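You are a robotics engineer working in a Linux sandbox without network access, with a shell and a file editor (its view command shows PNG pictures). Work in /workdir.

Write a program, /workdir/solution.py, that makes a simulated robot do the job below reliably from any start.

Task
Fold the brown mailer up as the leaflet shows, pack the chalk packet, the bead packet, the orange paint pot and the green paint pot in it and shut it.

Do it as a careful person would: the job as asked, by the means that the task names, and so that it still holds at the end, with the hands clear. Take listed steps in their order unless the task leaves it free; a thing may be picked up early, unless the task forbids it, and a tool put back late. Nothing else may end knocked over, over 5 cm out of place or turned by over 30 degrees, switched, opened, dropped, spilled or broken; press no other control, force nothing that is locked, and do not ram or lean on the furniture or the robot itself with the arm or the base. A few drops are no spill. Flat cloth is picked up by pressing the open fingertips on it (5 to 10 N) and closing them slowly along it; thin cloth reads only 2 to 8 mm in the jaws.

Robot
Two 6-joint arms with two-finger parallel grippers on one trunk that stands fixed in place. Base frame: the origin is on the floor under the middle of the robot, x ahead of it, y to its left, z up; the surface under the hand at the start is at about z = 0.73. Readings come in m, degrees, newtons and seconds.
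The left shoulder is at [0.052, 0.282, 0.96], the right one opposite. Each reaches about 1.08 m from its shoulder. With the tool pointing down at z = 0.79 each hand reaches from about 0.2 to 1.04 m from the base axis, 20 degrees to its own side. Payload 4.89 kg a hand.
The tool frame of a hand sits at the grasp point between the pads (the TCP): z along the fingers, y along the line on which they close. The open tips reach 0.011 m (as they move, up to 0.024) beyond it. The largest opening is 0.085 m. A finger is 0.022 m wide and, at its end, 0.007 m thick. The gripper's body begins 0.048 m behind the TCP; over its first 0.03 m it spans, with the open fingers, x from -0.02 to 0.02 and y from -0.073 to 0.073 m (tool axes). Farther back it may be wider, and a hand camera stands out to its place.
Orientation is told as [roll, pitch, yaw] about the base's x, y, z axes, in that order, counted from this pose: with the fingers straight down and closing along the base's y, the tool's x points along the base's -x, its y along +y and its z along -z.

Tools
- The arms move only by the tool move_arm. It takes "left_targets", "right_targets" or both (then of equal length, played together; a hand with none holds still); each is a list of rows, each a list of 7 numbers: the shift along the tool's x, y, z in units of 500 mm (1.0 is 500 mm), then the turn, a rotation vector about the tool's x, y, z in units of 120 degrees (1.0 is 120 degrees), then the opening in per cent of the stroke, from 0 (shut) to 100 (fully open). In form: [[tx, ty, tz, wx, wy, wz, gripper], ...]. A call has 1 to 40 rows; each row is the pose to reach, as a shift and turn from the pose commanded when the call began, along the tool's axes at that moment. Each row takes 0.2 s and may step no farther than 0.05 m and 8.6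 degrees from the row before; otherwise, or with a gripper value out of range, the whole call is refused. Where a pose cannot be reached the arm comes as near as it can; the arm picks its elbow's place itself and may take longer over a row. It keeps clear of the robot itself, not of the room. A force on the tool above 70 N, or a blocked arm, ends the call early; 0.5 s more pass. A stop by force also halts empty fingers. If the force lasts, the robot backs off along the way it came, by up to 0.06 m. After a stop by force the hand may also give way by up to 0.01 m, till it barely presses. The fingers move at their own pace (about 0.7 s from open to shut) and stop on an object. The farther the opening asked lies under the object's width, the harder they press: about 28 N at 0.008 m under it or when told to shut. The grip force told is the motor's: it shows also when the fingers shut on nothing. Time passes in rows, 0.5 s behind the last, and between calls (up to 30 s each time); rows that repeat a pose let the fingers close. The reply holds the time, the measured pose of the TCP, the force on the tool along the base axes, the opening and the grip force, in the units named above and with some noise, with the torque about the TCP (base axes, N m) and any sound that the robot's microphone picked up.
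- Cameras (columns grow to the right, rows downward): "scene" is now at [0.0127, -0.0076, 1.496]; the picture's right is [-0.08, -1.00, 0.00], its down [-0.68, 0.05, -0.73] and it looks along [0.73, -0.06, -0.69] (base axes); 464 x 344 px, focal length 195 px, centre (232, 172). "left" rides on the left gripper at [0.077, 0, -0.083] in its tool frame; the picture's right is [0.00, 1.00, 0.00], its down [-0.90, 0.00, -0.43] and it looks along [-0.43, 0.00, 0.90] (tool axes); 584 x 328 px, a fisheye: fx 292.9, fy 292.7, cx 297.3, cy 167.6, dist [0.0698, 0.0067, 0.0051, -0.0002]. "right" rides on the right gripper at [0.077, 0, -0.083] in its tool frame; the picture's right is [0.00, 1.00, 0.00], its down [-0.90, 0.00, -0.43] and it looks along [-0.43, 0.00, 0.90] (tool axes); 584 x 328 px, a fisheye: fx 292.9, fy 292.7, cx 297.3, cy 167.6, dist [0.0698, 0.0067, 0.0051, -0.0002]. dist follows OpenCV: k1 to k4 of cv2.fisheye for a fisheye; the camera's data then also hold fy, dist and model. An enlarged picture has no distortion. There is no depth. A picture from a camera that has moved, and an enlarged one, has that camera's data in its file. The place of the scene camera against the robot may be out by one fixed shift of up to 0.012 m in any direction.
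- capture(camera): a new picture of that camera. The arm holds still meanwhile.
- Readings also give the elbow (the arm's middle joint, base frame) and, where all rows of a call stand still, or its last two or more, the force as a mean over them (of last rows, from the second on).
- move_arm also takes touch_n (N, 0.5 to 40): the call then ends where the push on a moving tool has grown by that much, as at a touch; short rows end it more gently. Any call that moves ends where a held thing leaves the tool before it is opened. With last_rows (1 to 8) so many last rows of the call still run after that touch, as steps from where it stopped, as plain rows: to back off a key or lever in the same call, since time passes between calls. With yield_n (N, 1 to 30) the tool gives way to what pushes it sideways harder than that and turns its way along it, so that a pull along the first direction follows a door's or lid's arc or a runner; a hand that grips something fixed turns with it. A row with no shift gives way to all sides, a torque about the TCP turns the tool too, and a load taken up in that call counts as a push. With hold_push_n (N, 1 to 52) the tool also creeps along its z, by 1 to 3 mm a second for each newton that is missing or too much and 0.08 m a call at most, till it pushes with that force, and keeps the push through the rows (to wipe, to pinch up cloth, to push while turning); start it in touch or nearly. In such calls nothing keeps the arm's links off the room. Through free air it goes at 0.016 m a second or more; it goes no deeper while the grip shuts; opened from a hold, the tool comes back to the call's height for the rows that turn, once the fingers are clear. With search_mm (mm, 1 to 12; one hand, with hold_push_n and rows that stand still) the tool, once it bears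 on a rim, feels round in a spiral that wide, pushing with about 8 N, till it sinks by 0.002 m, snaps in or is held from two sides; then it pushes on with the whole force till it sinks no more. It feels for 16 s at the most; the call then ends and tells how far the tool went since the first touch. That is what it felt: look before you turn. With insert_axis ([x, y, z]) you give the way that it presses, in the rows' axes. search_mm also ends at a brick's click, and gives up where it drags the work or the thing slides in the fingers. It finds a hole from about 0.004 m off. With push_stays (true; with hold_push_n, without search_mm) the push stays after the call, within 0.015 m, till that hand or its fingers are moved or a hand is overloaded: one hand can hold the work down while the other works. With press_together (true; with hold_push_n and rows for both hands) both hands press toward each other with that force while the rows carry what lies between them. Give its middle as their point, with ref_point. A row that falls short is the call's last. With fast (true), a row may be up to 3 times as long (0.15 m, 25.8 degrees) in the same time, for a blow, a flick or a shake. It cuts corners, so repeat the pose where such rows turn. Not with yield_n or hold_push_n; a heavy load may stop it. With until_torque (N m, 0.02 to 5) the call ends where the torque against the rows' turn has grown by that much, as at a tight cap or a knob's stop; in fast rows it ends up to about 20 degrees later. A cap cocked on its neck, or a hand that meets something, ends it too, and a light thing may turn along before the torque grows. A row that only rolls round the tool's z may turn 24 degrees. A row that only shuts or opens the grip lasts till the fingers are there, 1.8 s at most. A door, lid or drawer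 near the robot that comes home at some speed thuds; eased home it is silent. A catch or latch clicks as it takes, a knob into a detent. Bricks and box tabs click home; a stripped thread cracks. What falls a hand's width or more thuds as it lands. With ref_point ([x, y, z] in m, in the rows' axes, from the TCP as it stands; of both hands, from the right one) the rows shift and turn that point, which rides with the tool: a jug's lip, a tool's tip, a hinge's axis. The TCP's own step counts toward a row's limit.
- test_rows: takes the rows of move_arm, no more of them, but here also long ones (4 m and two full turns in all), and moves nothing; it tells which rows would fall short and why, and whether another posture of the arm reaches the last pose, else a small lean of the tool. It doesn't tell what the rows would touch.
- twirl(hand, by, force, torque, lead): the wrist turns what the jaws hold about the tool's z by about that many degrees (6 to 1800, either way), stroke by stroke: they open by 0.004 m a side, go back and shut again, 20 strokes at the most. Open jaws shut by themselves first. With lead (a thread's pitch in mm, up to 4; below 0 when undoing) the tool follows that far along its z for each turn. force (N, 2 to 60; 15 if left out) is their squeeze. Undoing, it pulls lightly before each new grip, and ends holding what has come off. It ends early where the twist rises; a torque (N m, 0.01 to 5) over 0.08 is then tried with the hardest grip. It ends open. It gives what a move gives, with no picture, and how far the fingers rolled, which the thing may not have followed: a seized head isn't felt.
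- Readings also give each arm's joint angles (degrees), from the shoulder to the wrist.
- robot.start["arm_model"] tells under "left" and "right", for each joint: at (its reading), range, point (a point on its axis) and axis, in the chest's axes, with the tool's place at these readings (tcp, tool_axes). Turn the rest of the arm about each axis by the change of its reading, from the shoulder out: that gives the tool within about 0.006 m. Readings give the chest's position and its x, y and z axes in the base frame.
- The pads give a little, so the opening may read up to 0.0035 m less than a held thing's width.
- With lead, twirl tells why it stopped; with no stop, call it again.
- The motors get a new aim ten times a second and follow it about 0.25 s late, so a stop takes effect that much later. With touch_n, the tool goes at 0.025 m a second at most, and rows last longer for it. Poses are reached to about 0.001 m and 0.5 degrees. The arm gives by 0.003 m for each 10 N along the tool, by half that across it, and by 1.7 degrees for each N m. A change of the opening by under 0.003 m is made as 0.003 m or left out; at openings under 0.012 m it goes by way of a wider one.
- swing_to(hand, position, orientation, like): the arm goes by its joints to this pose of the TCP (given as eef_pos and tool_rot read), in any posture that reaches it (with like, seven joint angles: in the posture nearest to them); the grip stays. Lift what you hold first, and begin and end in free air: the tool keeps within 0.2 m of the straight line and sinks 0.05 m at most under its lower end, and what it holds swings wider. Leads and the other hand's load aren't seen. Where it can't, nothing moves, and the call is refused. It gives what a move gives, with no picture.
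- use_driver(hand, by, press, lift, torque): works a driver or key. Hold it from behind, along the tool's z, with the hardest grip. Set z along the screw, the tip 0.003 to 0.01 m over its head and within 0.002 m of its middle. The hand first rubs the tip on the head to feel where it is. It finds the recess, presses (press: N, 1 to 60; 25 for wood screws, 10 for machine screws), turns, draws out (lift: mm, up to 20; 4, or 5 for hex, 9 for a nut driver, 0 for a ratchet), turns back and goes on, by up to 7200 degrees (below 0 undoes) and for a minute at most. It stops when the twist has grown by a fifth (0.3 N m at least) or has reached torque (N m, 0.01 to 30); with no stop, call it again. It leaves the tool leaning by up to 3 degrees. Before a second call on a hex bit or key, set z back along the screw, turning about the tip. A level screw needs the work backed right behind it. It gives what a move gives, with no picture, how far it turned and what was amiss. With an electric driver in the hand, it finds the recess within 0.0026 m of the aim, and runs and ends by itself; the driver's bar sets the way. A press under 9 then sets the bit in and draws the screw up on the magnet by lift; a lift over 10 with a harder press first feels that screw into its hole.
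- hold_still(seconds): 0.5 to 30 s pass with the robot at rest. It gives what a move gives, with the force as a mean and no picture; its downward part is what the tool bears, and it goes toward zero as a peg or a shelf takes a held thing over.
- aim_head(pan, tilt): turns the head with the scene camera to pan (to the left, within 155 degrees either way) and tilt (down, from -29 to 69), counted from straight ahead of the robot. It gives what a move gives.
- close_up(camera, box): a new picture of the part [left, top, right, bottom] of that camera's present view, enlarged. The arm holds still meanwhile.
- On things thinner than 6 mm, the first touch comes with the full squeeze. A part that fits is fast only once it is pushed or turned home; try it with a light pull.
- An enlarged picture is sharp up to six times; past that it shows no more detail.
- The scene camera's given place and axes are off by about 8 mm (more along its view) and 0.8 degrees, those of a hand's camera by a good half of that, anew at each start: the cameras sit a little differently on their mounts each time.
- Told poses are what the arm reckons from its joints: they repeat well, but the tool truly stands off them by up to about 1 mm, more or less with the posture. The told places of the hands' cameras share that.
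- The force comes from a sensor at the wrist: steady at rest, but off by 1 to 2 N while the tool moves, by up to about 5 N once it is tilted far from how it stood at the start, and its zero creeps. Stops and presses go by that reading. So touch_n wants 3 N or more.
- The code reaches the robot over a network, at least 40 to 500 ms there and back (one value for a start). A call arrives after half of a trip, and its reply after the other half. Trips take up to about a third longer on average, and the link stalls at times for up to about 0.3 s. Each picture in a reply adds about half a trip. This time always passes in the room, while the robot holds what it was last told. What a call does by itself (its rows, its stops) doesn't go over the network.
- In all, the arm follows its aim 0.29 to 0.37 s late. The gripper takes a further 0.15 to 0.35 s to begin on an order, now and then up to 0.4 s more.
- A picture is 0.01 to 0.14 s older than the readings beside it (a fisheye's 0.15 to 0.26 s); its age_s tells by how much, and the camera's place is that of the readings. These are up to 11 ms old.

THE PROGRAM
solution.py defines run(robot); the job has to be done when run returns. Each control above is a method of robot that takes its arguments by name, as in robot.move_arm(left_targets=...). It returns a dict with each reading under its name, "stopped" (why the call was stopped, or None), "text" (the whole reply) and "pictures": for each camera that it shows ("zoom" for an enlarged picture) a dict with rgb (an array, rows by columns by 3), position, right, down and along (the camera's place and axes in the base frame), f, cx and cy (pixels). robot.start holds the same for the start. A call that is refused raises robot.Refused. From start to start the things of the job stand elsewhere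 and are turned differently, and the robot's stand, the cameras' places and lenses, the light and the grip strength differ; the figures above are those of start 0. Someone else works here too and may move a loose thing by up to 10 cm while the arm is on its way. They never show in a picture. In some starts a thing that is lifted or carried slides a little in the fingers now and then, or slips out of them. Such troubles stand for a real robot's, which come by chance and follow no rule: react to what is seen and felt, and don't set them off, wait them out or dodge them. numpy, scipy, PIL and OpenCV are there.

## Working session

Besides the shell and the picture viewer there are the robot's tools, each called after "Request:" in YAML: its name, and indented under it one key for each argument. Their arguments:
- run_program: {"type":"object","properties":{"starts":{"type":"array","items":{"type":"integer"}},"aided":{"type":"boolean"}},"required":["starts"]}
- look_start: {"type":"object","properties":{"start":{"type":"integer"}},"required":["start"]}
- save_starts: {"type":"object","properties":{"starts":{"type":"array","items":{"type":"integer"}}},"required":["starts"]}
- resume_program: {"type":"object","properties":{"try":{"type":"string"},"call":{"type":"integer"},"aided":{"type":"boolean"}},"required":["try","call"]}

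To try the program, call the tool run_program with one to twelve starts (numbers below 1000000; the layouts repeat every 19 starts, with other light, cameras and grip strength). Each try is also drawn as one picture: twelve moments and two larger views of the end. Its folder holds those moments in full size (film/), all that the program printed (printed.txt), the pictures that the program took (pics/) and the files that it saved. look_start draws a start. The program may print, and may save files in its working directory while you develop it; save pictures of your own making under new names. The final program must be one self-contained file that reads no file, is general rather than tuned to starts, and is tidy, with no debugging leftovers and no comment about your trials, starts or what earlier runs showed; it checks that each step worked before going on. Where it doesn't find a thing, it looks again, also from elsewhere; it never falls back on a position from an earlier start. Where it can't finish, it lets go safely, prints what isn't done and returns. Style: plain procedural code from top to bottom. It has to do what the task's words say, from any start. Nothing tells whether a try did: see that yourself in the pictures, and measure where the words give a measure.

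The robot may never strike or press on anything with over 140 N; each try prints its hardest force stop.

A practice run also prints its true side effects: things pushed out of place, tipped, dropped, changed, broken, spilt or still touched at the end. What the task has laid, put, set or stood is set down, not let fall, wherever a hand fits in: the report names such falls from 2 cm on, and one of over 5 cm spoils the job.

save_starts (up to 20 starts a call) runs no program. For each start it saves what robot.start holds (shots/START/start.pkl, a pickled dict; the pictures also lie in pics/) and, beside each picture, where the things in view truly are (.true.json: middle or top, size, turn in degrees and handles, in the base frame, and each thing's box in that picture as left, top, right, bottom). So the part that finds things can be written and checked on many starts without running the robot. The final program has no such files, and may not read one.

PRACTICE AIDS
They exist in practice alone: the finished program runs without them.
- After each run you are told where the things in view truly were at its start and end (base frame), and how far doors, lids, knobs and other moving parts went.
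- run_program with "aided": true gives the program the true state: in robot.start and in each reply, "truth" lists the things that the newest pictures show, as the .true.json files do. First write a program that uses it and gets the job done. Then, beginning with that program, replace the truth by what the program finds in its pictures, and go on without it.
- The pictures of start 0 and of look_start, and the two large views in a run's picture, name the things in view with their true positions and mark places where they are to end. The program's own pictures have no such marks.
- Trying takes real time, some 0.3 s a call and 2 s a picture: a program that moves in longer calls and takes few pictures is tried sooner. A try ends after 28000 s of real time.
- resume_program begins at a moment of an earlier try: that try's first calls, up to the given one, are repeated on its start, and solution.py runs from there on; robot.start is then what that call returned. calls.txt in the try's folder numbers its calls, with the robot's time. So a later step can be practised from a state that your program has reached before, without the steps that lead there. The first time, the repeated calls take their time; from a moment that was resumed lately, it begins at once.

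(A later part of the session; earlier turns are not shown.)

```bash
cd /workdir/dev; cat build.sh; wc -l src/*.py shim.py; cat src/a_head.py src/b_motion.py
```

```text
#!/bin/bash
# build.sh final | build.sh STOP HALT [RUN STEP]
cd /workdir/dev
cat src/a_head.py src/b_motion.py src/c_vision.py src/d_plan.py src/e_steps.py > ../solution.py
if [ "$1" != final ]; then
  cat shim.py >> ../solution.py
  if [ -n "$3" ]; then R="('$3', $4)"; grep "== STEP $4 " ../runs/$3*/log.txt | head -1; else R=None; fi
  echo "STOP, HALT, RESUME = $1, $2, $R" >> ../solution.py
fi
python -m py_compile ../solution.py; rm -rf ../__pycache__
  145 src/a_head.py
  203 src/b_motion.py
  302 src/c_vision.py
  267 src/d_plan.py
  341 src/e_steps.py
   88 shim.py
 1346 total
"""Fold the brown mailer, pack the four goods in it and shut it.

Lengths are in mm, angles in degrees. Most places are given in the mailer's own frame: the origin
lies on the table under the middle of its floor, X points to the lid, Y to the left and Z up.
"""
import re

import cv2
import numpy as np
from scipy.optimize import least_squares
from scipy.spatial.transform import Rotation
from scipy.stats import theilslopes

TABLE = 730.0
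CARD = 2.7
WALL = 65.3
LID = 113.0
LID_HINGE = np.array([59.0, 0.0, 66.6])
HAND = {1: 'left', -1: 'right'}
SIDE = {'left': 1, 'right': -1}
OTHER = {'left': 'right', 'right': 'left'}
DOWN = np.diag([-1.0, 1.0, -1.0])
WRIST = 242.0
REACH = 918.0
PARK = {'left': (450, 520, 1020), 'right': (420, -340, 1020)}

# For each of the goods: its size (the length is 0 for a pot), its colour's hue, the hue's spread and
# the least saturation, and its place in the mailer.
GOODS = {
    'chalk packet': dict(size=(40, 86, 20), colour=(218, 18, 0.33), place=(10, 54)),
    'bead packet': dict(size=(40, 62, 22), colour=(338, 24, 0.16), place=(10, -54)),
    'green paint pot': dict(size=(35, 0, 24), colour=(108, 30, 0.3), place=(34, 0)),
    'orange paint pot': dict(size=(35, 0, 24), colour=(22, 9, 0.52), place=(-5, 0))}

# What the program knows: the robot, its last reply, each hand's commanded pose, the mailer's place
# and fold angles ('box'), the corrections of the camera mounts and the map of the table.
S = {}


class Failed(Exception):
    """A step did not do what it should."""


def check(condition, complaint):
    if not condition:
        raise Failed(complaint)


# ---------------------------------------------------------------- geometry

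def vec(*values):
    return np.array(values, float)


def cos_sin(angle):
    return np.cos(np.radians(angle)), np.sin(np.radians(angle))


def heading(angle):
    return vec(*cos_sin(angle), 0)


def azimuth(v):
    return np.degrees(np.arctan2(v[1], v[0]))


def wrap(angle, about=0.0):
    return (angle - about + 180) % 360 - 180 + about


def turn(rotvec):
    return cv2.Rodrigues(np.radians(np.asarray(rotvec, float)))[0]


def rotvec(R):
    return np.degrees(Rotation.from_matrix(R).as_rotvec())


def frame(box=None):
    """Axes and origin of the mailer's frame."""
    box = box or S['box']
    return turn([0, 0, box['yaw']]), vec(box['x'], box['y'], TABLE)


def to_base(q, box=None):
    R, origin = frame(box)
    return np.asarray(q, float) @ R.T + origin


def to_box(p, box=None):
    R, origin = frame(box)
    return (np.asarray(p, float) - origin) @ R


def blank_panels():
    """The flat blank: for each panel its parent, a point on its crease, the crease's axis and its outline."""
    def whole(half):
        return half + [(x, -y) for x, y in half[::-1]]

    ear = [(62, 87.3), (122.5, 87.3), (120.5, 117.5), (106, 142.5), (65, 142.5), (62, 139.5)]
    wing = [(126.5, 80), (232.5, 80), (213, 135.3), (176, 135.3), (164, 129.5), (153, 122), (140, 110),
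            (131, 96)]
    panels = {
        'floor': (None, (0, 0), (0, 0), whole([(-59, 90.7), (59, 90.7)])),
        'front': ('floor', (-59, 0), (0, 1),
                  whole([(-113.3, 2), (-116.5, 7.8), (-124.3, 11), (-124.3, 88), (-59, 88)])),
        'back': ('floor', (59, 0), (0, -1), whole([(59, 88), (124.3, 88)])),
        'lid': ('back', (124.3, 0), (0, -1), whole([(124.3, 80), (237.3, 80)])),
        'tuck': ('lid', (237.3, 0), (0, -1),
                 whole([(237.3, 75), (275.5, 75), (286.5, 72), (294.5, 64), (297.5, 53)]))}
    for s, side in HAND.items():
        for name, parent, y, outline in (
                ('front ear', 'front', 87.3, [(-x, y) for x, y in ear]),
                ('back ear', 'back', 87.3, ear),
                ('wing', 'lid', 80, wing),
                ('outer', 'floor', 90.7, [(-60.7, 90.7), (60.7, 90.7), (60.7, 155.8), (-60.7, 155.8)]),
                ('top', side + ' outer', 155.8, [(-56.5, 155.8), (56.5, 155.8), (56.2, 162.7), (-56.2, 162.7)]),
                ('inner', side + ' top', 162.7, [(-56.2, 162.7), (56.2, 162.7), (53.5, 226), (-53.5, 226)])):
            panels[f'{side} {name}'] = (parent, (0, s * y), (s, 0), [(u, s * v) for u, v in outline])
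    return panels


def rim_points(outline, step=4.0):
    """Points along an outline, on the card's lower and upper face."""
    corners = np.array(outline, float)
    points = []
    for a, b in zip(corners, np.roll(corners, -1, 0)):
        points += list(np.linspace(a, b, int(np.linalg.norm(b - a) / step) + 1, endpoint=False))
    return np.array([[(x, y, 0), (x, y, CARD)] for x, y in points])


PANELS = blank_panels()
RIMS = {name: rim_points(panel[3]) for name, panel in PANELS.items()}


def folded_rims(box):
    """The panels' rims in the base frame, for the place and the fold angles in box."""
    frames = {None: frame(box)}
    for name, (parent, point, axis, _) in PANELS.items():
        R, t = frames[parent]
        fold, pivot = turn(vec(*axis, 0) * box.get(name, 0)), vec(*point, CARD / 2)
        frames[name] = (R @ fold, R @ (pivot - fold @ pivot) + t)
    return [RIMS[name] @ frames[name][0].T + frames[name][1] for name in PANELS]



# ---------------------------------------------------------------- poses: (position, axes, opening)

def attitude(camera, lean=0.0, toward=0.0):
    """Tool axes with the hand's camera toward one azimuth and the hand leaning toward another."""
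    return turn(lean * heading(toward + 90)) @ turn([0, 0, camera - 180]) @ DOWN


def leaning(camera, lean):
    return attitude(camera, np.hypot(lean[0], lean[1]), azimuth(lean))


def tip_length(opening):
    return np.interp(opening, [0, 21, 42.5, 64, 85], [24, 23.8, 21.8, 17.6, 11])


def tip(q, R, opening=0.0, finger=0, box=None):
    """The pose that has the fingers' end, or that of one finger, at q; q and R in the mailer's frame."""
    R = frame(box)[0] @ R
    return to_base(q, box) - R @ vec(0, finger * opening / 2, tip_length(opening)), R, opening


def against(q, normal, R, gap=0.0):
    """The pose that has the shut fingers' end against the card at q."""
    return tip(q + normal * (CARD / 2 + 7 * abs(R[:, 1] @ normal) + 10 * abs(R[:, 0] @ normal) + gap), R)


def shifted(pose, shift):
    return pose[0] + shift, pose[1], pose[2]


def backed(pose, distance):
    return shifted(pose, -distance * pose[1][:, 2])


def opened(pose, opening):
    return pose[0], pose[1], opening


def wrist(pose):
    return backed(pose, WRIST)[0]


def middle_roll(hand, pose):
    """The azimuth of the hand's camera with the arm's last joint in the middle of its range."""
    arm = wrist(pose) - S['shoulders'][hand]
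    return 180 + azimuth(arm) + SIDE[hand] * np.degrees(np.arcsin(133 / max(np.hypot(*arm[:2]), 133)))


def as_numbers(hand, pose):
    """Position, lean, roll and opening; mixing these keeps the last joint within its range."""
    position, R, opening = pose
    lean = np.degrees(np.arccos(np.clip(-R[2, 2], -1, 1))) * heading(azimuth(-R[:, 2]))
    camera = azimuth((leaning(180, lean) @ DOWN).T @ R[:, 0])
    return vec(*position, *lean[:2], wrap(camera, middle_roll(hand, pose)), opening)


def as_pose(numbers):
    return numbers[:3], leaning(numbers[5], numbers[3:5]), numbers[6]


def ease(hand, pose):
    """How far a pose lies within the arm's reach (mm) and its last joint's range (degrees)."""
    return min(REACH - np.linalg.norm(wrist(pose) - S['shoulders'][hand]),
               165 - abs(as_numbers(hand, pose)[5] - middle_roll(hand, pose)))


# ---------------------------------------------------------------- moving

def call(name, **arguments):
    reply = getattr(S['robot'], name)(**arguments)
    if 'left_eef_pos' in reply:
        S['reply'] = reply
    S['clicks'] += reply.get('heard', '').count('click')
    return reply


def measured(hand):
    turned = Rotation.from_euler('xyz', S['reply'][hand + '_tool_rot'], degrees=True).as_matrix()
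    return 1000 * vec(*S['reply'][hand + '_eef_pos']), turned @ DOWN


def width(hand):
    return 1000 * S['reply'][hand + '_gripper_width']


def force(hand):
    """The push on the tool, along the mailer's axes."""
    return (vec(*S['reply'][hand + '_wrist_force']) - S['zero'][hand]) @ frame()[0]


def tip_height(hand):
    """The height of the lower finger's end over the table."""
    (position, R), opening = measured(hand), S['pose'][hand][2]
    return position[2] + R[2, 2] * tip_length(opening) - abs(R[2, 1]) * opening / 2 - TABLE


def adopt_measured(hand):
    S['pose'][hand] = (*measured(hand), S['pose'][hand][2])


def cut_into_rows(ways, speed, spin):
    """For each row, the number of the pose that it heads for and each hand's pose."""
    rows = []
    last = {hand: as_numbers(hand, S['pose'][hand]) for hand in ways}
    for leg in range(max(map(len, ways.values()))):
        steps = {hand: as_numbers(hand, way[min(leg, len(way) - 1)]) - last[hand] for hand, way in ways.items()}
        seconds = max(max(np.linalg.norm(step[:3]) / speed, (np.hypot(*step[3:5]) + abs(step[5])) / spin)
                      for step in steps.values())
        count = int(seconds / 0.2 - 0.01) + 1
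        rows += [(leg, {hand: as_pose(last[hand] + steps[hand] * (k + 1) / count) for hand in ways})
                 for k in range(count)]
        last = {hand: last[hand] + steps[hand] for hand in ways}
    return rows


def target_row(hand, pose):
    position, R, _ = S['pose'][hand]
    return [*map(float, (pose[0] - position) @ R / 500), *map(float, rotvec(R.T @ pose[1]) / 120),
            float(np.clip(pose[2] / 0.85, 0, 100))]


def move(speed=240, spin=42, hold=0, touch=None, resumes=3, **ways):
    """Take the named hands through their poses in step, then stand still for hold seconds.

    With touch (N) the one straight move ends at a touch; tells whether it did. The move is taken up
    again after a stop for a thing that left the fingers, or for a jolt under the pinning hand.
    """
    ways = {hand: way if isinstance(way, list) else [way] for hand, way in ways.items()}
    rows = cut_into_rows(ways, speed, spin)
    rows += rows[-1:] * round(hold * 5)
    while rows:
        batch, rows, before = rows[:40], rows[40:], dict(S['pose'])
        targets = {hand + '_targets': [target_row(hand, poses[hand]) for _, poses in batch] for hand in ways}
        reply = call('move_arm', **targets, **({'touch_n': touch} if touch else {}))
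        S['pose'].update(batch[-1][1])
        stop = reply['stopped'] or ''
        for hand in SIDE:
            if stop or any(key.startswith(hand + ' hand out of reach') for key in reply):
                adopt_measured(hand)
        if 'as much as was asked' in stop:
            for hand in ways:
                start, line = before[hand][0], batch[-1][1][hand][0] - before[hand][0]
                share = (S['pose'][hand][0] - start) @ line / max(line @ line, 1e-6)
                S['pose'][hand] = shifted(before[hand], share * line)
            return True
        if stop:
            jolted = S['pinned'] and S['pinned'][0] not in ways and f"({S['pinned'][0]} hand)" in stop
            check(resumes and (jolted or 'left the tool' in stop), 'the arm was stopped: ' + stop)
            row = re.search(r'row (\d+)', stop)
            leg, poses = batch[min(int(row.group(1)) if row else 40, len(batch)) - 1]
            move(40, resumes=resumes - 1, **{**before, **poses})
            rest = {hand: way[min(leg, len(way) - 1):] for hand, way in ways.items()}
            return move(speed, spin, hold, touch, resumes - 1, **rest)
    return False


def approach(speed=240, **ways):
    """Move through free air, then take the readings as the hands' poses and as the forces' zero."""
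    move(speed, hold=0.4, **ways)
    for hand in ways:
        adopt_measured(hand)
        S['zero'][hand] = vec(*S['reply'][hand + '_wrist_force'])


def set_opening(hand, opening, seconds=1.0):
    move(hold=seconds, **{hand: opened(S['pose'][hand], opening)})


def overhead(pose, height=200):
    return shifted(pose, vec(0, 0, max(0, TABLE + height - pose[0][2])))


def park(*hands):
    move(**{hand: [overhead(S['pose'][hand], 250), (vec(*PARK[hand]), DOWN, S['pose'][hand][2])] for hand in hands})


def press(hand, newtons):
    """Bear down with that force. The arm gives outward as it presses, so it is drawn in as well."""
    for _ in range(3):
        lack = newtons - force(hand)[2]
        if abs(lack) > 2.5:
            move(30, hold=0.4, **{hand: shifted(S['pose'][hand], vec(-lack / 6, 0, -lack / 2.1))})


def pin(hand, q, R, newtons):
    """Hold the mailer's floor down at q with shut fingers."""
    if S['pinned'] != (hand, q):
        unpin()
        above = tip((*q, 17), R)
        approach(**{hand: [overhead(S['pose'][hand], 160), overhead(backed(above, 100), 160), backed(above, 100), above]})
        check(move(touch=5, **{hand: tip((*q, -3), R)}), 'no floor under the finger')
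        S['pinned'] = (hand, q)
    press(hand, newtons)


def unpin():
    if S['pinned']:
        hand, S['pinned'] = S['pinned'][0], None
        free = shifted((*measured(hand), 0), vec(0, 0, 5))
        move(50, **{hand: free})
        move(**{hand: backed(free, 110)})
```

```bash
cd /workdir/dev; cat src/c_vision.py
```

```text
# ---------------------------------------------------------------- seeing

def as_view(camera, picture, mount_axes):
    """A picture with its camera's data; 'warm' tells card from table whatever the shading."""
    rgb = picture['rgb'].astype(np.float32)
    light = rgb.sum(2)
    return dict(camera=camera, rgb=rgb, light=light, warm=(rgb[..., 0] - rgb[..., 2]) / (light + 20),
                position=1000 * vec(*picture['position']), mount_axes=mount_axes,
                axes=np.column_stack([picture[k] for k in ('right', 'down', 'along')]),
                focal=vec(picture['f'], picture.get('fy', picture['f'])),
                centre=vec(picture['cx'], picture['cy']) - 0.5,
                dist=picture['dist'] if picture.get('model') == 'fisheye' else None)


def camera_pose(view, mounts=None):
    fix = vec(*[(mounts or S['mounts']).get((view['camera'], k), 0) for k in range(6)])
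    M = view['mount_axes']
    return view['position'] + M @ fix[:3], turn(M @ fix[3:]) @ view['axes']


def project(view, points, mounts=None):
    position, axes = camera_pose(view, mounts)
    d = (points - position) @ axes
    if view['dist'] is None:
        scale = 1 / np.maximum(d[..., 2], 1)
    else:
        r = np.hypot(d[..., 0], d[..., 1]) + 1e-9
        angle = np.minimum(np.arctan2(r, d[..., 2]), 1.5)
        scale = angle * np.polyval([*view['dist'][::-1], 1], angle ** 2) / r
    return view['centre'] + view['focal'] * d[..., :2] * scale[..., None]


def sample(image, pixels, outside=np.nan):
    pixels = pixels.astype(np.float32)
    return cv2.remap(image, pixels[..., 0], pixels[..., 1], cv2.INTER_LINEAR,
                     borderMode=cv2.BORDER_CONSTANT, borderValue=[outside] * 3)


def take(camera, centre=None, half=0):
    """A new picture; with centre, an enlarged one that shows half mm to each side of that point."""
    if centre is None:
        picture = call('capture', camera=camera)['pictures'][camera]
    else:
        whole = S['whole']
        u, v = project(whole, centre)
        size = whole['focal'][0] * half / ((centre - whole['position']) @ whole['axes'][:, 2])
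        height, width = whole['light'].shape
        box = np.clip([u - size, v - 0.74 * size, u + size, v + 0.74 * size], 0, [width, height] * 2)
        picture = call('close_up', camera=camera, box=[int(b) for b in box])['pictures']['zoom']
    return as_view(camera, picture, np.eye(3) if camera == 'scene' else measured(camera)[1])


def silhouette(rims, shape):
    mask = np.zeros(shape, np.uint8)
    for rim in rims:
        for ring in (rim[:, 0], rim.mean(1), rim[:, 1]):
            cv2.fillPoly(mask, [np.round(np.clip(ring, -4000, 4000) * 8).astype(np.int32)], 1, shift=3)
    return cv2.morphologyEx(mask, cv2.MORPH_CLOSE, np.ones((3, 3), np.uint8))


def match_edges(view, known, span):
    """Pair the model's silhouette with the steps from card to table within span pixels of it.

    Gives the rim points' indices, their normals and targets in the picture, and how many were sought.
    """
    rims = [project(view, rim, known) for rim in folded_rims(known)]
    mask = silhouette(rims, view['light'].shape)
    pairs = np.concatenate(rims)
    along = np.concatenate([np.roll(r[:, 1], -1, 0) - np.roll(r[:, 1], 1, 0) for r in rims])
    normals = along[:, ::-1] * [1, -1] / (np.linalg.norm(along, axis=1, keepdims=True) + 1e-9)
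    normals, index = np.vstack([normals, -normals]), np.tile(np.arange(len(pairs)), 2)
    face = np.einsum('ijk,ik->ij', pairs[index], normals).argmax(1)
    points = pairs[index, face]

    def across(image, offsets):
        return sample(image, points[:, None] + normals[:, None] * offsets[:, None])

    on_outline = across(mask.astype(np.float32), vec(2.2, 3.5, 5)).sum(1) < 0.2
    near = cv2.dilate(mask, np.ones((61, 61), np.uint8)) > 0
    if on_outline.sum() < 20 or not mask.any():
        return index[:0], normals[:0], points[:0], 1
    index, normals, points = (2 * index + face)[on_outline], normals[on_outline], points[on_outline]
    table_level, card_level = np.percentile(view['warm'][near & (mask == 0)], 25), \
        np.percentile(view['warm'][mask > 0], 70)
    table_light = np.median(view['light'][near & (mask == 0)])
    offsets = np.arange(-span - 4, span + 4.1)
    card = (across(view['warm'], offsets) - table_level) / max(card_level - table_level, 0.08)
    windows = np.lib.stride_tricks.sliding_window_view(np.nan_to_num(card, nan=0.5), 9, 1)
    lights = np.lib.stride_tricks.sliding_window_view(np.nan_to_num(across(view['light'], offsets)), 9, 1)
    inside, outside = windows[..., :2].mean(2), windows[..., 7:].mean(2)
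    clear = (inside > 0.65) & (inside < 1.8) & (np.abs(outside) < 0.4) & \
        (lights[..., 6:].min(2) > 0.35 * table_light)
    step = np.clip(windows, 0, 1) @ vec(0, 1, 2, 2, 0, -2, -2, -1, 0) / 5
    score = np.where(clear, step - 0.3 * np.abs(offsets[4:-4]) / span, 0)
    rows, best = np.arange(len(index)), score.argmax(1)
    found = score[rows, best] > 0.3
    inside, outside = inside[rows, best, None], outside[rows, best, None]
    share = (windows[rows, best, 2:7] - outside) / np.maximum(inside - outside, 0.2)
    shift = offsets[4:-4][best] + np.clip(share, 0, 1).sum(1) - 2.5
    return index[found], normals[found], (points + normals * shift[:, None])[found], len(index)


def fit_model(views, start, loose, spans=(16, 10, 6, 3, 3)):
    """Fit the values named in loose (each with its expected spread) to the outlines in the views.

    Gives the fitted values, their standard errors and the share of the outline that was matched.
    """
    names, spread = list(loose), vec(*loose.values())
    change = np.zeros(len(names))

    def values(change):
        return {**start, **{k: start.get(k, 0) + d for k, d in zip(names, change * spread)}}

    def misses(change):
        known = values(change)
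        points = np.concatenate(folded_rims(known)).reshape(-1, 3)
        return np.concatenate([((project(view, points[index], known) - targets) * normals).sum(1)
                               for view, (index, normals, targets, _) in zip(views, matches)])

    for span in spans:
        matches = [match_edges(view, values(change), span) for view in views]
        miss = misses(change)
        J = np.column_stack([(misses(change + 0.01 * e) - miss) / 0.01 for e in np.eye(len(names))])
        update = np.zeros(len(names))
        for scale in span * vec(0.8, 0.5, 0.3, 0.2, 0.2):
            weight = 0.25 / (1 + ((miss + J @ update) / scale) ** 2) ** 2
            normal = J.T @ (J * weight[:, None]) + np.eye(len(names))
            update = -np.linalg.solve(normal, J.T @ (weight * miss) + change)
        change = change + update
    errors = dict(zip(names, spread * np.sqrt(np.diag(np.linalg.inv(normal)))))
    return values(change), errors, (np.abs(misses(change)) < 1.3).sum() / sum(m[3] for m in matches)


CELL = 4.0
MAP_CORNER = vec(300, -700)
MAP_SHAPE = (250, 375)


def map_points(height=0.0):
    rows, cols = np.indices(MAP_SHAPE)
    return np.dstack([MAP_CORNER[0] + CELL * rows, MAP_CORNER[1] + CELL * cols,
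                      np.full(MAP_SHAPE, TABLE + height)])


def from_above(view, key, height=0.0):
    return sample(view[key], project(view, map_points(height)))


def shadow_on_map(view, box):
    """The map's cells that the mailer hides from the camera."""
    eye = camera_pose(view)[0]
    rims = [eye + (rim - eye) * (TABLE - eye[2]) / (rim[..., 2:] - eye[2]) for rim in folded_rims(box)]
    return silhouette([((rim[..., :2] - MAP_CORNER) / CELL)[..., ::-1] for rim in rims], MAP_SHAPE)


def search_mailer(view, yaws):
    """The rough place of the mailer: where its silhouette best covers card and has table round it."""
    warm = from_above(view, 'warm')
    table_level = np.nanpercentile(warm[70:190, 100:300], 30)
    card = np.nan_to_num(np.clip((warm - table_level - 0.08) / 0.04, -1, 1)).astype(np.float32)
    card[from_above(view, 'light') < 110] = 0
    best = (-np.inf, None)
    for yaw in yaws:
        box = {**S['box'], 'yaw': yaw}
        mask = shadow_on_map(view, box)
        band = cv2.dilate(mask, np.ones((13, 13), np.uint8)) - mask
        left, top, width, height = cv2.boundingRect(band)
        pattern = (mask / mask.sum() - band / band.sum())[top:top + height, left:left + width]
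        _, score, _, (col, row) = cv2.minMaxLoc(cv2.matchTemplate(card, pattern.astype(np.float32), cv2.TM_CCORR))
        if score > best[0]:
            best = (score, {**box, 'x': box['x'] + CELL * (row - top), 'y': box['y'] + CELL * (col - left)})
    return best[1]


def locate_mailer(views, loose):
    """Fit the mailer's place and the named folds to the views; gives it and the share of it that was seen."""
    fitted, _, share = fit_model(views, {**S['box'], **S['mounts']}, dict(x=10, y=10, yaw=3, **loose))
    return {key: value for key, value in fitted.items() if key not in S['mounts']}, share


def look(**loose):
    """See where the mailer stands now, and how the folds named in loose (with their spread) stand."""
    before = S['box']
    for attempt in range(3):
        box, share = locate_mailer([take('scene', to_base((40, 0, 30)), 330)], {**S['loose'], **loose})
        if share > 0.4:
            break
        if attempt:
            let_go()
        S['box'] = search_mailer(take('scene'), np.arange(-45, 46, 5) + before['yaw'])
    check(share > 0.3, 'the mailer is not to be seen')
    S['box'] = box
    return np.hypot(box['x'] - before['x'], box['y'] - before['y']) + 2 * abs(box['yaw'] - before['yaw'])


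def looking_at(hand, point, camera, distance):
    """A pose from which the hand's camera has the point in the middle of its picture."""
    R = attitude(camera, 12, azimuth(S['shoulders'][hand] - point))
    return point - R @ vec(48 - 0.42 * distance, 0, distance), R, 0


def map_table():
    """Find the table's front edge, and for each cell of the map the distance to the nearest other thing."""
    view = take('scene')
    rgb, hidden = from_above(view, 'rgb'), cv2.dilate(shadow_on_map(view, S['box']), np.ones((9, 9), np.uint8))
    beside = (cv2.dilate(hidden, np.ones((25, 25), np.uint8)) > hidden) & (map_points()[..., 0] > S['box']['x'])
    ratio = np.log((np.nan_to_num(rgb) + 5) / (np.nanmedian(rgb[beside], 0) + 5))
    bare = (np.ptp(ratio, axis=2) < 0.2) & (ratio.mean(2) > -0.6) & (ratio.mean(2) < 0.3)
    labels = cv2.connectedComponents(cv2.morphologyEx(bare.astype(np.uint8), cv2.MORPH_OPEN, np.ones((3, 3))))[1]
    table = np.isin(labels, np.flatnonzero(np.bincount(labels[beside & (labels > 0)]) > 50))
    cols = np.array([c for c in range(70, 310) if table[:, c].any() and not hidden[table[:, c].argmax() - 2, c]])
    front = map_points()[table.argmax(0)[cols], cols]
    slope, offset = theilslopes(front[:, 0], front[:, 1], method='joint')[:2]
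    S['edge'] = (slope, offset)
    things = ~bare & (hidden == 0) & (from_edge(map_points()) > 20)
    things = cv2.morphologyEx(things.astype(np.uint8), cv2.MORPH_OPEN, np.ones((3, 3)))
    S['clearance'] = CELL * cv2.distanceTransform(1 - things, cv2.DIST_L2, 5)


def from_edge(points):
    return points[..., 0] - np.polyval(S['edge'], points[..., 1])


def clearance(points):
    cells = np.clip(np.round((points[..., :2] - MAP_CORNER) / CELL).astype(int), 0, vec(*MAP_SHAPE).astype(int) - 1)
    return S['clearance'][cells[..., 0], cells[..., 1]]


def survey():
    """Find the flat blank, and correct the three cameras' mounts by looking at it from several sides."""
    park('left', 'right')
    call('aim_head', pan=7, tilt=45)
    S['mounts'], S['whole'] = {}, take('scene')
    S['box'] = search_mailer(S['whole'], range(-135, 225, 5))
    centre = to_base((80, 0, 0))
    views = []
    for hand, offsets in (('right', (-50, 50)), ('left', (-70, 0, 70))):
        for offset in offsets:
            approach(**{hand: looking_at(hand, centre, azimuth(S['shoulders'][hand] - centre) + offset, 300)})
            views.append(take(hand))
        park(hand)
    views.append(take('scene', centre, 330))
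    rough = locate_mailer(views[-1:], {})[0]
    S['box'] = search_mailer(views[3], rough['yaw'] + vec(-3, 0, 3))
    S['box'] = locate_mailer(views[:-1], {})[0]
    loose = {(camera, k): (12 if k < 3 else 1) if camera == 'scene' else (4 if k < 3 else 0.5)
             for camera in ('scene', 'left', 'right') for k in range(6)}
    start = {**S['box'], ('scene', 0): S['box']['x'] - rough['x'], ('scene', 1): S['box']['y'] - rough['y']}
    fitted = fit_model(views, start, dict(x=10, y=10, yaw=3) | loose, (12, 8, 5, 3, 3))[0]
    S['box'], S['mounts'] = {key: fitted[key] for key in S['box']}, {key: fitted[key] for key in loose}
    for view in views:
        check(fit_model([view], fitted, dict(x=0.1), (3,))[2] > 0.3, 'the pictures of the blank do not agree')
    map_table()


def goods_corners(name, place):
    """Corners of one of the goods at place: x, y, yaw of its length and the height of its foot."""
    across, length, height = GOODS[name]['size']
    ring = [vec(u * length, v * across, 0) / 2 for u in (-1, 1) for v in (-1, 1)] if length else \
        [across / 2 * heading(angle) for angle in range(0, 360, 15)]
    corners = np.vstack([ring, ring + vec(0, 0, height)])
    return corners @ turn([0, 0, place[2]]).T + vec(place[0], place[1], TABLE + place[3])


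def colour_patches(view, name, foot):
    """The patches of that thing's colour over the table: their outlines and where they lie."""
    hue, spread, least = GOODS[name]['colour']
    hsv = cv2.cvtColor(cv2.GaussianBlur(view['rgb'], (0, 0), 0.7) / 255, cv2.COLOR_RGB2HSV)
    mask = (np.abs(wrap(hsv[..., 0] - hue)) < spread) & (hsv[..., 1] > least) & (hsv[..., 2] > 0.13)
    mask = cv2.morphologyEx(mask.astype(np.uint8), cv2.MORPH_CLOSE, np.ones((5, 5)))
    points = map_points(foot + GOODS[name]['size'][2] / 2).reshape(-1, 3)
    pixels = project(view, points)
    patches = []
    for outline in cv2.findContours(mask, cv2.RETR_EXTERNAL, cv2.CHAIN_APPROX_NONE)[0]:
        hull = cv2.convexHull(outline)
        moments = cv2.moments(hull)
        if moments['m00'] > 60:
            point = points[np.linalg.norm(pixels - vec(moments['m10'], moments['m01']) / moments['m00'], axis=1).argmin()]
            if from_edge(point) > 5:
                patches.append((hull[:, 0].astype(float), point))
    return patches


def locate_goods(view, name, foot=4.0):
    """Where the view shows that thing whole (x, y, yaw, foot), or None."""
    directions = np.array([cos_sin(angle) for angle in range(0, 360, 15)]).T
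    best = (0.07, None)
    for hull, point in colour_patches(view, name, foot):
        extent = (hull @ directions).max(0)
        size = (extent + np.roll(extent, 12)).min()

        def misses(values):
            shape = (project(view, goods_corners(name, (*values[:3], foot))) @ directions).max(0) - extent
            return np.append(shape - np.clip(np.median(shape), -1.5, 2), 0.001 * values[2])

        for yaw in (0, 60, 120) if GOODS[name]['size'][1] else (0,):
            fit = least_squares(misses, [point[0], point[1], yaw], loss='soft_l1')
            miss = np.sqrt(np.mean(fit.fun ** 2)) / size
            if miss < best[0]:
                best = (miss, vec(*fit.x, foot))
    return best[1]
```

```bash
cd /workdir/dev; cat src/d_plan.py
```

```text
# ---------------------------------------------------------------- the hands' poses at the mailer

def at_edge(edge, out, camera, depth, height):
    """The open hand with one finger's pad depth inside the edge of a flat flap that points to out."""
    R = attitude(camera, 3, out)
    return tip(vec(*edge, height) - depth * heading(out), R, 85, np.sign(R[:, 1] @ heading(out)))


def holding_front(y, camera, opening=0, box=None):
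    return tip((-59, y, 38), attitude(camera), opening, box=box)


def on_wall(end, angle, gap=0):
    """A finger on the outer face of the front (end -1) or back (1) wall, folded by angle."""
    c, s = cos_sin(angle)
    R, y = (attitude(0, 40, 0), 0) if end > 0 else (attitude(90, 25, 180), 35)
    return against(vec(end * 58.5, y, CARD / 2) + 51 * vec(end * c, 0, s), vec(end * s, 0, -c), R, gap)


def on_ear(side, end, angle, gap=0):
    """A finger on the outer face of an ear of the front (end -1) or back (1) wall."""
    c, s = cos_sin(angle)
    mirror, normal = vec(1, side, 1), vec(end * c, s, 0)
    if end > 0:
        camera = np.interp(angle, [0, 60, 135], [80, 90, 130])
        radius, lean = 42, 38 * heading(camera)
    else:
        camera = np.interp(angle, [0, 154], [290, 186])
        radius, lean = 35, vec(-10, 28, 0) + 15 * normal
    return against(mirror * (vec(end * 59, 87, 12) + radius * vec(-end * s, c, 0)), mirror * normal,
                   leaning(side * camera, mirror * lean), gap)


def forking(side, y, z, lean, opening, x=0, tilt=0):
    """The open hand astride a side wall, with its inner finger's end at x, y, z."""
    return tip((x, side * y, z), leaning(180, (-tilt, side * lean)), opening, -side)


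def clasping(side, opening, z=22):
    return tip((-24, side * 88, z), attitude(180, 18, 180), opening)


def on_wall_top(side, z):
    return tip((20, side * 95, z), attitude(180, 43, -88 * side))


def lid_axes(angle):
    """Along the lid from its hinge, and the normal of its inner face."""
    c, s = cos_sin(angle)
    return vec(-s, 0, c), vec(-c, 0, -s)


def holding_tuck(lid, tuck, opening=0):
    along = lid_axes(lid + tuck)[0]
    R = np.column_stack([(0, 1, 0), np.cross(-along, (0, 1, 0)), -along])
    return tip(LID_HINGE + LID * lid_axes(lid)[0] + 32 * along, R, opening)


def holding_wing(side, lid, wing, opening=0, tilt=0):
    """tilt brings the hand forward out of the wing's plane, which spares reach."""
    along, inward = lid_axes(lid)
    c, s = cos_sin(wing)
    out = vec(0, side * c, 0) + s * inward
    c, s = cos_sin(24)
    x, z = c * out - s * along, -c * along - s * out
    R = turn([0, -tilt, 0]) @ np.column_stack([x, np.cross(z, x), z])
    return tip(LID_HINGE + 74 * along + (0, side * 80, 0) + 37 * out, R, opening)


def on_lid(lid, gap=0):
    along, inward = lid_axes(lid)
    return against(LID_HINGE + 58 * along + (0, 10, 0), -inward, attitude(180, 20, 90), gap)


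def on_tuck(lid, tuck, radius, gap=0):
    along, inward = lid_axes(lid + tuck)
    return against(LID_HINGE + LID * lid_axes(lid)[0] + radius * along, -inward, attitude(270, 55, 180), gap)


def front_pin(camera):
    return (25, 5 * np.sign(camera)), attitude(-camera, 30, -camera)


def floor_pin(side):
    return (0, 15 * side), attitude(90 * side, 25, 90 * side)


# ---------------------------------------------------------------- where to work

def needs(stage):
    """What a stage needs: the mailer's yaw, each hand's farthest poses, the points that must lie on
    the table and, besides the mailer itself, those that must be clear of other things."""
    if stage == 'walls':
        return 90, dict(left=[tip((25, 35, 0), attitude(0, 40, 0)), at_edge((297.5, 0), 0, 90, -9, 80),
                              tip((240, 0, 42), attitude(0, 50, 0)), on_wall(1, 178)],
                        right=[on_wall(-1, 175), tip((-10, 0, 0), attitude(180, 15, 180))]), \
            [(-60, 105), (297, 40)], [(-130, 90), (-130, -90), (-130, 0), (320, 0)]
    if stage == 'lid':
        return 0, dict(left=[tip((124, 0, 270), attitude(90)), backed(holding_wing(1, -30, 0, 42, 20), 45), on_lid(46)],
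                       right=[backed(holding_wing(-1, -30, 0, 42, 20), 45), tip((31, 0, 110), attitude(180, 12, 180))]), \
            [(-70, 90), (-70, -90)], [(80, -190), (0, -150), (80, 190), (220, 0)]
    side = SIDE[stage]
    poses = {stage: [at_edge((0, side * 226), 90 * side, 180, 0, 0), forking(side, 53, 48, 10, 41), clasping(side, 9),
                     forking(side, 58, 99, 50, 55)],
             OTHER[stage]: [tip((*floor_pin(-side)[0], 0), floor_pin(-side)[1]), on_wall_top(side, 70)]}
    for s, hand in HAND.items() if stage == 'right' else ():
        poses[hand] += [on_ear(s, end, angle, gap) for end in (1, -1) for angle, gap in ((0, 50), (154, 0))]
        poses[hand].append(tip((*floor_pin(s)[0], 0), floor_pin(s)[1]))
    return 0, poses, [(-68, 90), (-68, -90), (-30, side * 240)], [(0, side * 252), (220, 0)]


def outline(extra=()):
    """Points of the mailer's outline, and extra ones, in its own frame."""
    points = np.concatenate(folded_rims({**S['box'], 'x': 0, 'y': 0, 'yaw': 0}))[::3, 0] * (1, 1, 0)
    return np.vstack([points, *[(x, y, 0) for x, y in extra]])


def fitness(stage, places, yaw):
    """For each place (x, y), the least of the stage's margins in mm."""
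    _, poses, borne, extra = needs(stage)
    R, origins = turn([0, 0, yaw]), np.column_stack([places, np.full(len(places), TABLE)])
    margins = [REACH - np.linalg.norm(origins + R @ to_box(wrist(pose)) - S['shoulders'][hand], axis=1)
               for hand in poses for pose in poses[hand]]
    margins += [from_edge(origins + R @ vec(*q, 0)) for q in borne]
    margins.append(clearance(origins[:, None] + outline(extra) @ R.T).min(1))
    return np.minimum(np.min(margins, 0), 35)


def best_place(stage):
    box = S['box']
    places = np.mgrid[450:950:10, -150:450:10].reshape(2, -1).T
    best = (-np.inf,)
    for turned in (0, -6, 6, -12, 12):
        yaw = wrap(needs(stage)[0] + turned, box['yaw'])
        margins = fitness(stage, places, yaw)
        merit = margins - 0.3 * abs(turned) - 0.02 * np.linalg.norm(places - (box['x'], box['y']), axis=1)
        x, y = places[merit.argmax()]
        best = max(best, (merit.max(), margins[merit.argmax()], x, y, yaw))
    return vec(*best[2:]), best[1]


def route(goal):
    """Places (x, y, yaw) on a way to the goal that keeps the mailer off the other things."""
    here, points = vec(*[S['box'][key] for key in ('x', 'y', 'yaw')]), outline()
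    best = (np.inf, None)
    for dx, dy, share in np.mgrid[-60:61:30, -30:151:30, 0:1.1:0.5].reshape(3, -1).T:
        via = here + (dx, dy, share * (goal[2] - here[2]))
        way = np.vstack([np.linspace(here, via, 7)[1:], np.linspace(via, goal, 7)[1:]])
        margins = [min(clearance(vec(x, y, 0) + points @ turn([0, 0, yaw]).T).min(), from_edge(vec(x, y)) - 30)
                   for x, y, yaw in way]
        cost = (np.maximum(30 - vec(*margins), 0) ** 2).sum() + np.hypot(dx, dy) + np.hypot(*(goal - via)[:2])
        if cost < best[0]:
            best = (cost, way)
    return [dict(x=x, y=y, yaw=yaw) for x, y, yaw in best[1]]


def front_grip_merit(hand, y, camera, way):
    """How many places of the way that grip on the front wall reaches, and with what margin."""
    margins = np.minimum.accumulate([ease(hand, holding_front(y, camera, 0, box)) for box in [S['box'], *way]])
    if S['box']['front'] < 70:
        lifting = at_edge((-124.3, y), 180, camera, -9, 0)
        pinning = tip((*front_pin(camera)[0], 0), front_pin(camera)[1])
        apart = SIDE[hand] * (wrist(lifting) - wrist(pinning))[1]
        start = min(ease(hand, lifting), ease(OTHER[hand], pinning) + 15, apart) if y * camera > 0 else -999
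        margins = np.minimum(margins, start)
    count = max((margins[1:] > 3).sum(), 1)
    return count, margins[count]


# ---------------------------------------------------------------- taking hold of flaps, carrying the mailer

def look_unmoved(**loose):
    check(look(**loose) < 30, 'the mailer has been moved')


def scoop(hand, edge, out, radius, camera, pinning, probe=(-9, 0), newtons=9):
    """Catch the edge of a flat flap with a finger's pad, swing the flap up and grip it upright.

    The other hand holds the floor down. probe says where the finger feels for the table's level, and
    how high the surface is there. A first short swing leaves the edge a little higher on the pad.
    """
    def at(depth, height):
        return at_edge(edge, out, camera, depth, height)

    def closing(inside, height, opening):
        return tip(vec(*edge, height) - (radius + 1 + inside) * heading(out), attitude(camera), opening)

    approach(**{hand: [overhead(S['pose'][hand], 220), overhead(at(probe[0], 0), 220), at(probe[0], 130)]})
    look_unmoved()
    approach(**{hand: [at(probe[0], 90), at(probe[0], probe[1] + 9)]})
    check(move(touch=4, **{hand: at(probe[0], probe[1] - 5)}), 'no table under the finger')
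    level = tip_height(hand) - probe[1]
    check(abs(level) < 2.5, 'the finger is not on the table')
    move(**{hand: [at(probe[0], 70), at(-9, 70)] if probe[1] else at(-9, 8)})
    pin(OTHER[hand], *pinning, 26)
    depth = 4.0
    for attempt in range(3):
        low = level - 1 - 0.5 * attempt
        for top in (16, 66):
            move(80, **{hand: [at(-9, tip_height(hand)), at(-9, level + 2)]})
            move(15, hold=0.4, **{hand: [at(-9, low), at(depth, low)]})
            for _ in range(2):
                change = np.clip(depth + (newtons - force(hand) @ heading(out)) / 2.4, 2, 7) - depth
                if abs(change) > 0.6:
                    depth += change
                    move(15, hold=0.4, **{hand: at(depth, low)})
            move(40, hold=0.2, **{hand: [at(depth + radius * (1 - c), low + (radius - 3) * s)
                                         for c, s in map(cos_sin, np.linspace(0, top, top // 5 + 1))]})
        move(18, hold=0.8, **{hand: [closing(*step) for step in ((15, 46, 85), (15, 44, 64), (11, 42, 42),
                                                                 (4, 40, 20), (0, 38, 8.5), (0, 38, 0))]})
        if 1.5 < width(hand) < 6:
            return
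        move(60, hold=0.6, **{hand: [closing(0, 50, 30), closing(0, 75, 85)]})
    check(False, 'the flap could not be caught')


def grip_front(hand, y, camera):
    if S['box']['front'] < 70:
        S['loose']['front'] = 8
        scoop(hand, (-124.3, y), 180, 64.5, camera, front_pin(camera), probe=(75, CARD))
        S['box']['front'] = max(S['box']['front'], 50)
        unpin()
        park(OTHER[hand])
    else:
        ready = holding_front(y, camera, 44)
        approach(**{hand: [overhead(S['pose'][hand], 250), overhead(ready, 250), overhead(ready, 130)]})
        move(120, **{hand: ready})
        set_opening(hand, 0, 1.2)
        check(1.5 < width(hand) < 6, 'the front wall is not in the fingers')


def release_front(hand):
    """A wall that is only half raised springs back against the finger, and so shifts the mailer."""
    pose, upright = S['pose'][hand], S['box']['front'] > 70
    free = opened(pose, 44) if upright else opened(shifted(pose, frame()[0] @ (-16, 0, 0)), 68)
    move(50, hold=0.8, **{hand: [opened(pose, 8.5), free]})
    move(**{hand: overhead(free, 130)})
    park(hand)
    if not upright:
        S['box']['x'], S['box']['y'] = to_base((18, 0, 0))[:2]


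def make_room(stage):
    """Carry the mailer by its front wall to where both hands can do the stage's work."""
    for _ in range(5):
        box, (goal, best) = S['box'], best_place(stage)
        margin = fitness(stage, [(box['x'], box['y'])], box['yaw'])[0]
        if box['front'] > 35 and abs(wrap(box['yaw'] - needs(stage)[0])) < 16 and margin >= min(best - 6, 12):
            return
        if box['front'] < 70:
            goal[:2] -= 18 * heading(goal[2])[:2]
        way = route(goal)
        grips = {(hand, y, camera): front_grip_merit(hand, y, camera, way)
                 for hand in SIDE for y in (-35, 35) for camera in (90, -90)}
        hand, y, camera = max(grips, key=grips.get)
        way = way[:grips[hand, y, camera][0]]
        unpin()
        park('left', 'right')
        grip_front(hand, y, camera)
        poses = [holding_front(y, camera, 0, place) for place in way]
        lifted = [shifted(pose, vec(0, 0, 2)) for pose in [S['pose'][hand], *poses]]
        move(90, 28, hold=0.4, **{hand: lifted + poses[-1:]})
        S['box'].update(way[-1])
        release_front(hand)
        look()
    check(False, 'the mailer could not be brought to a place to work on it')
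```

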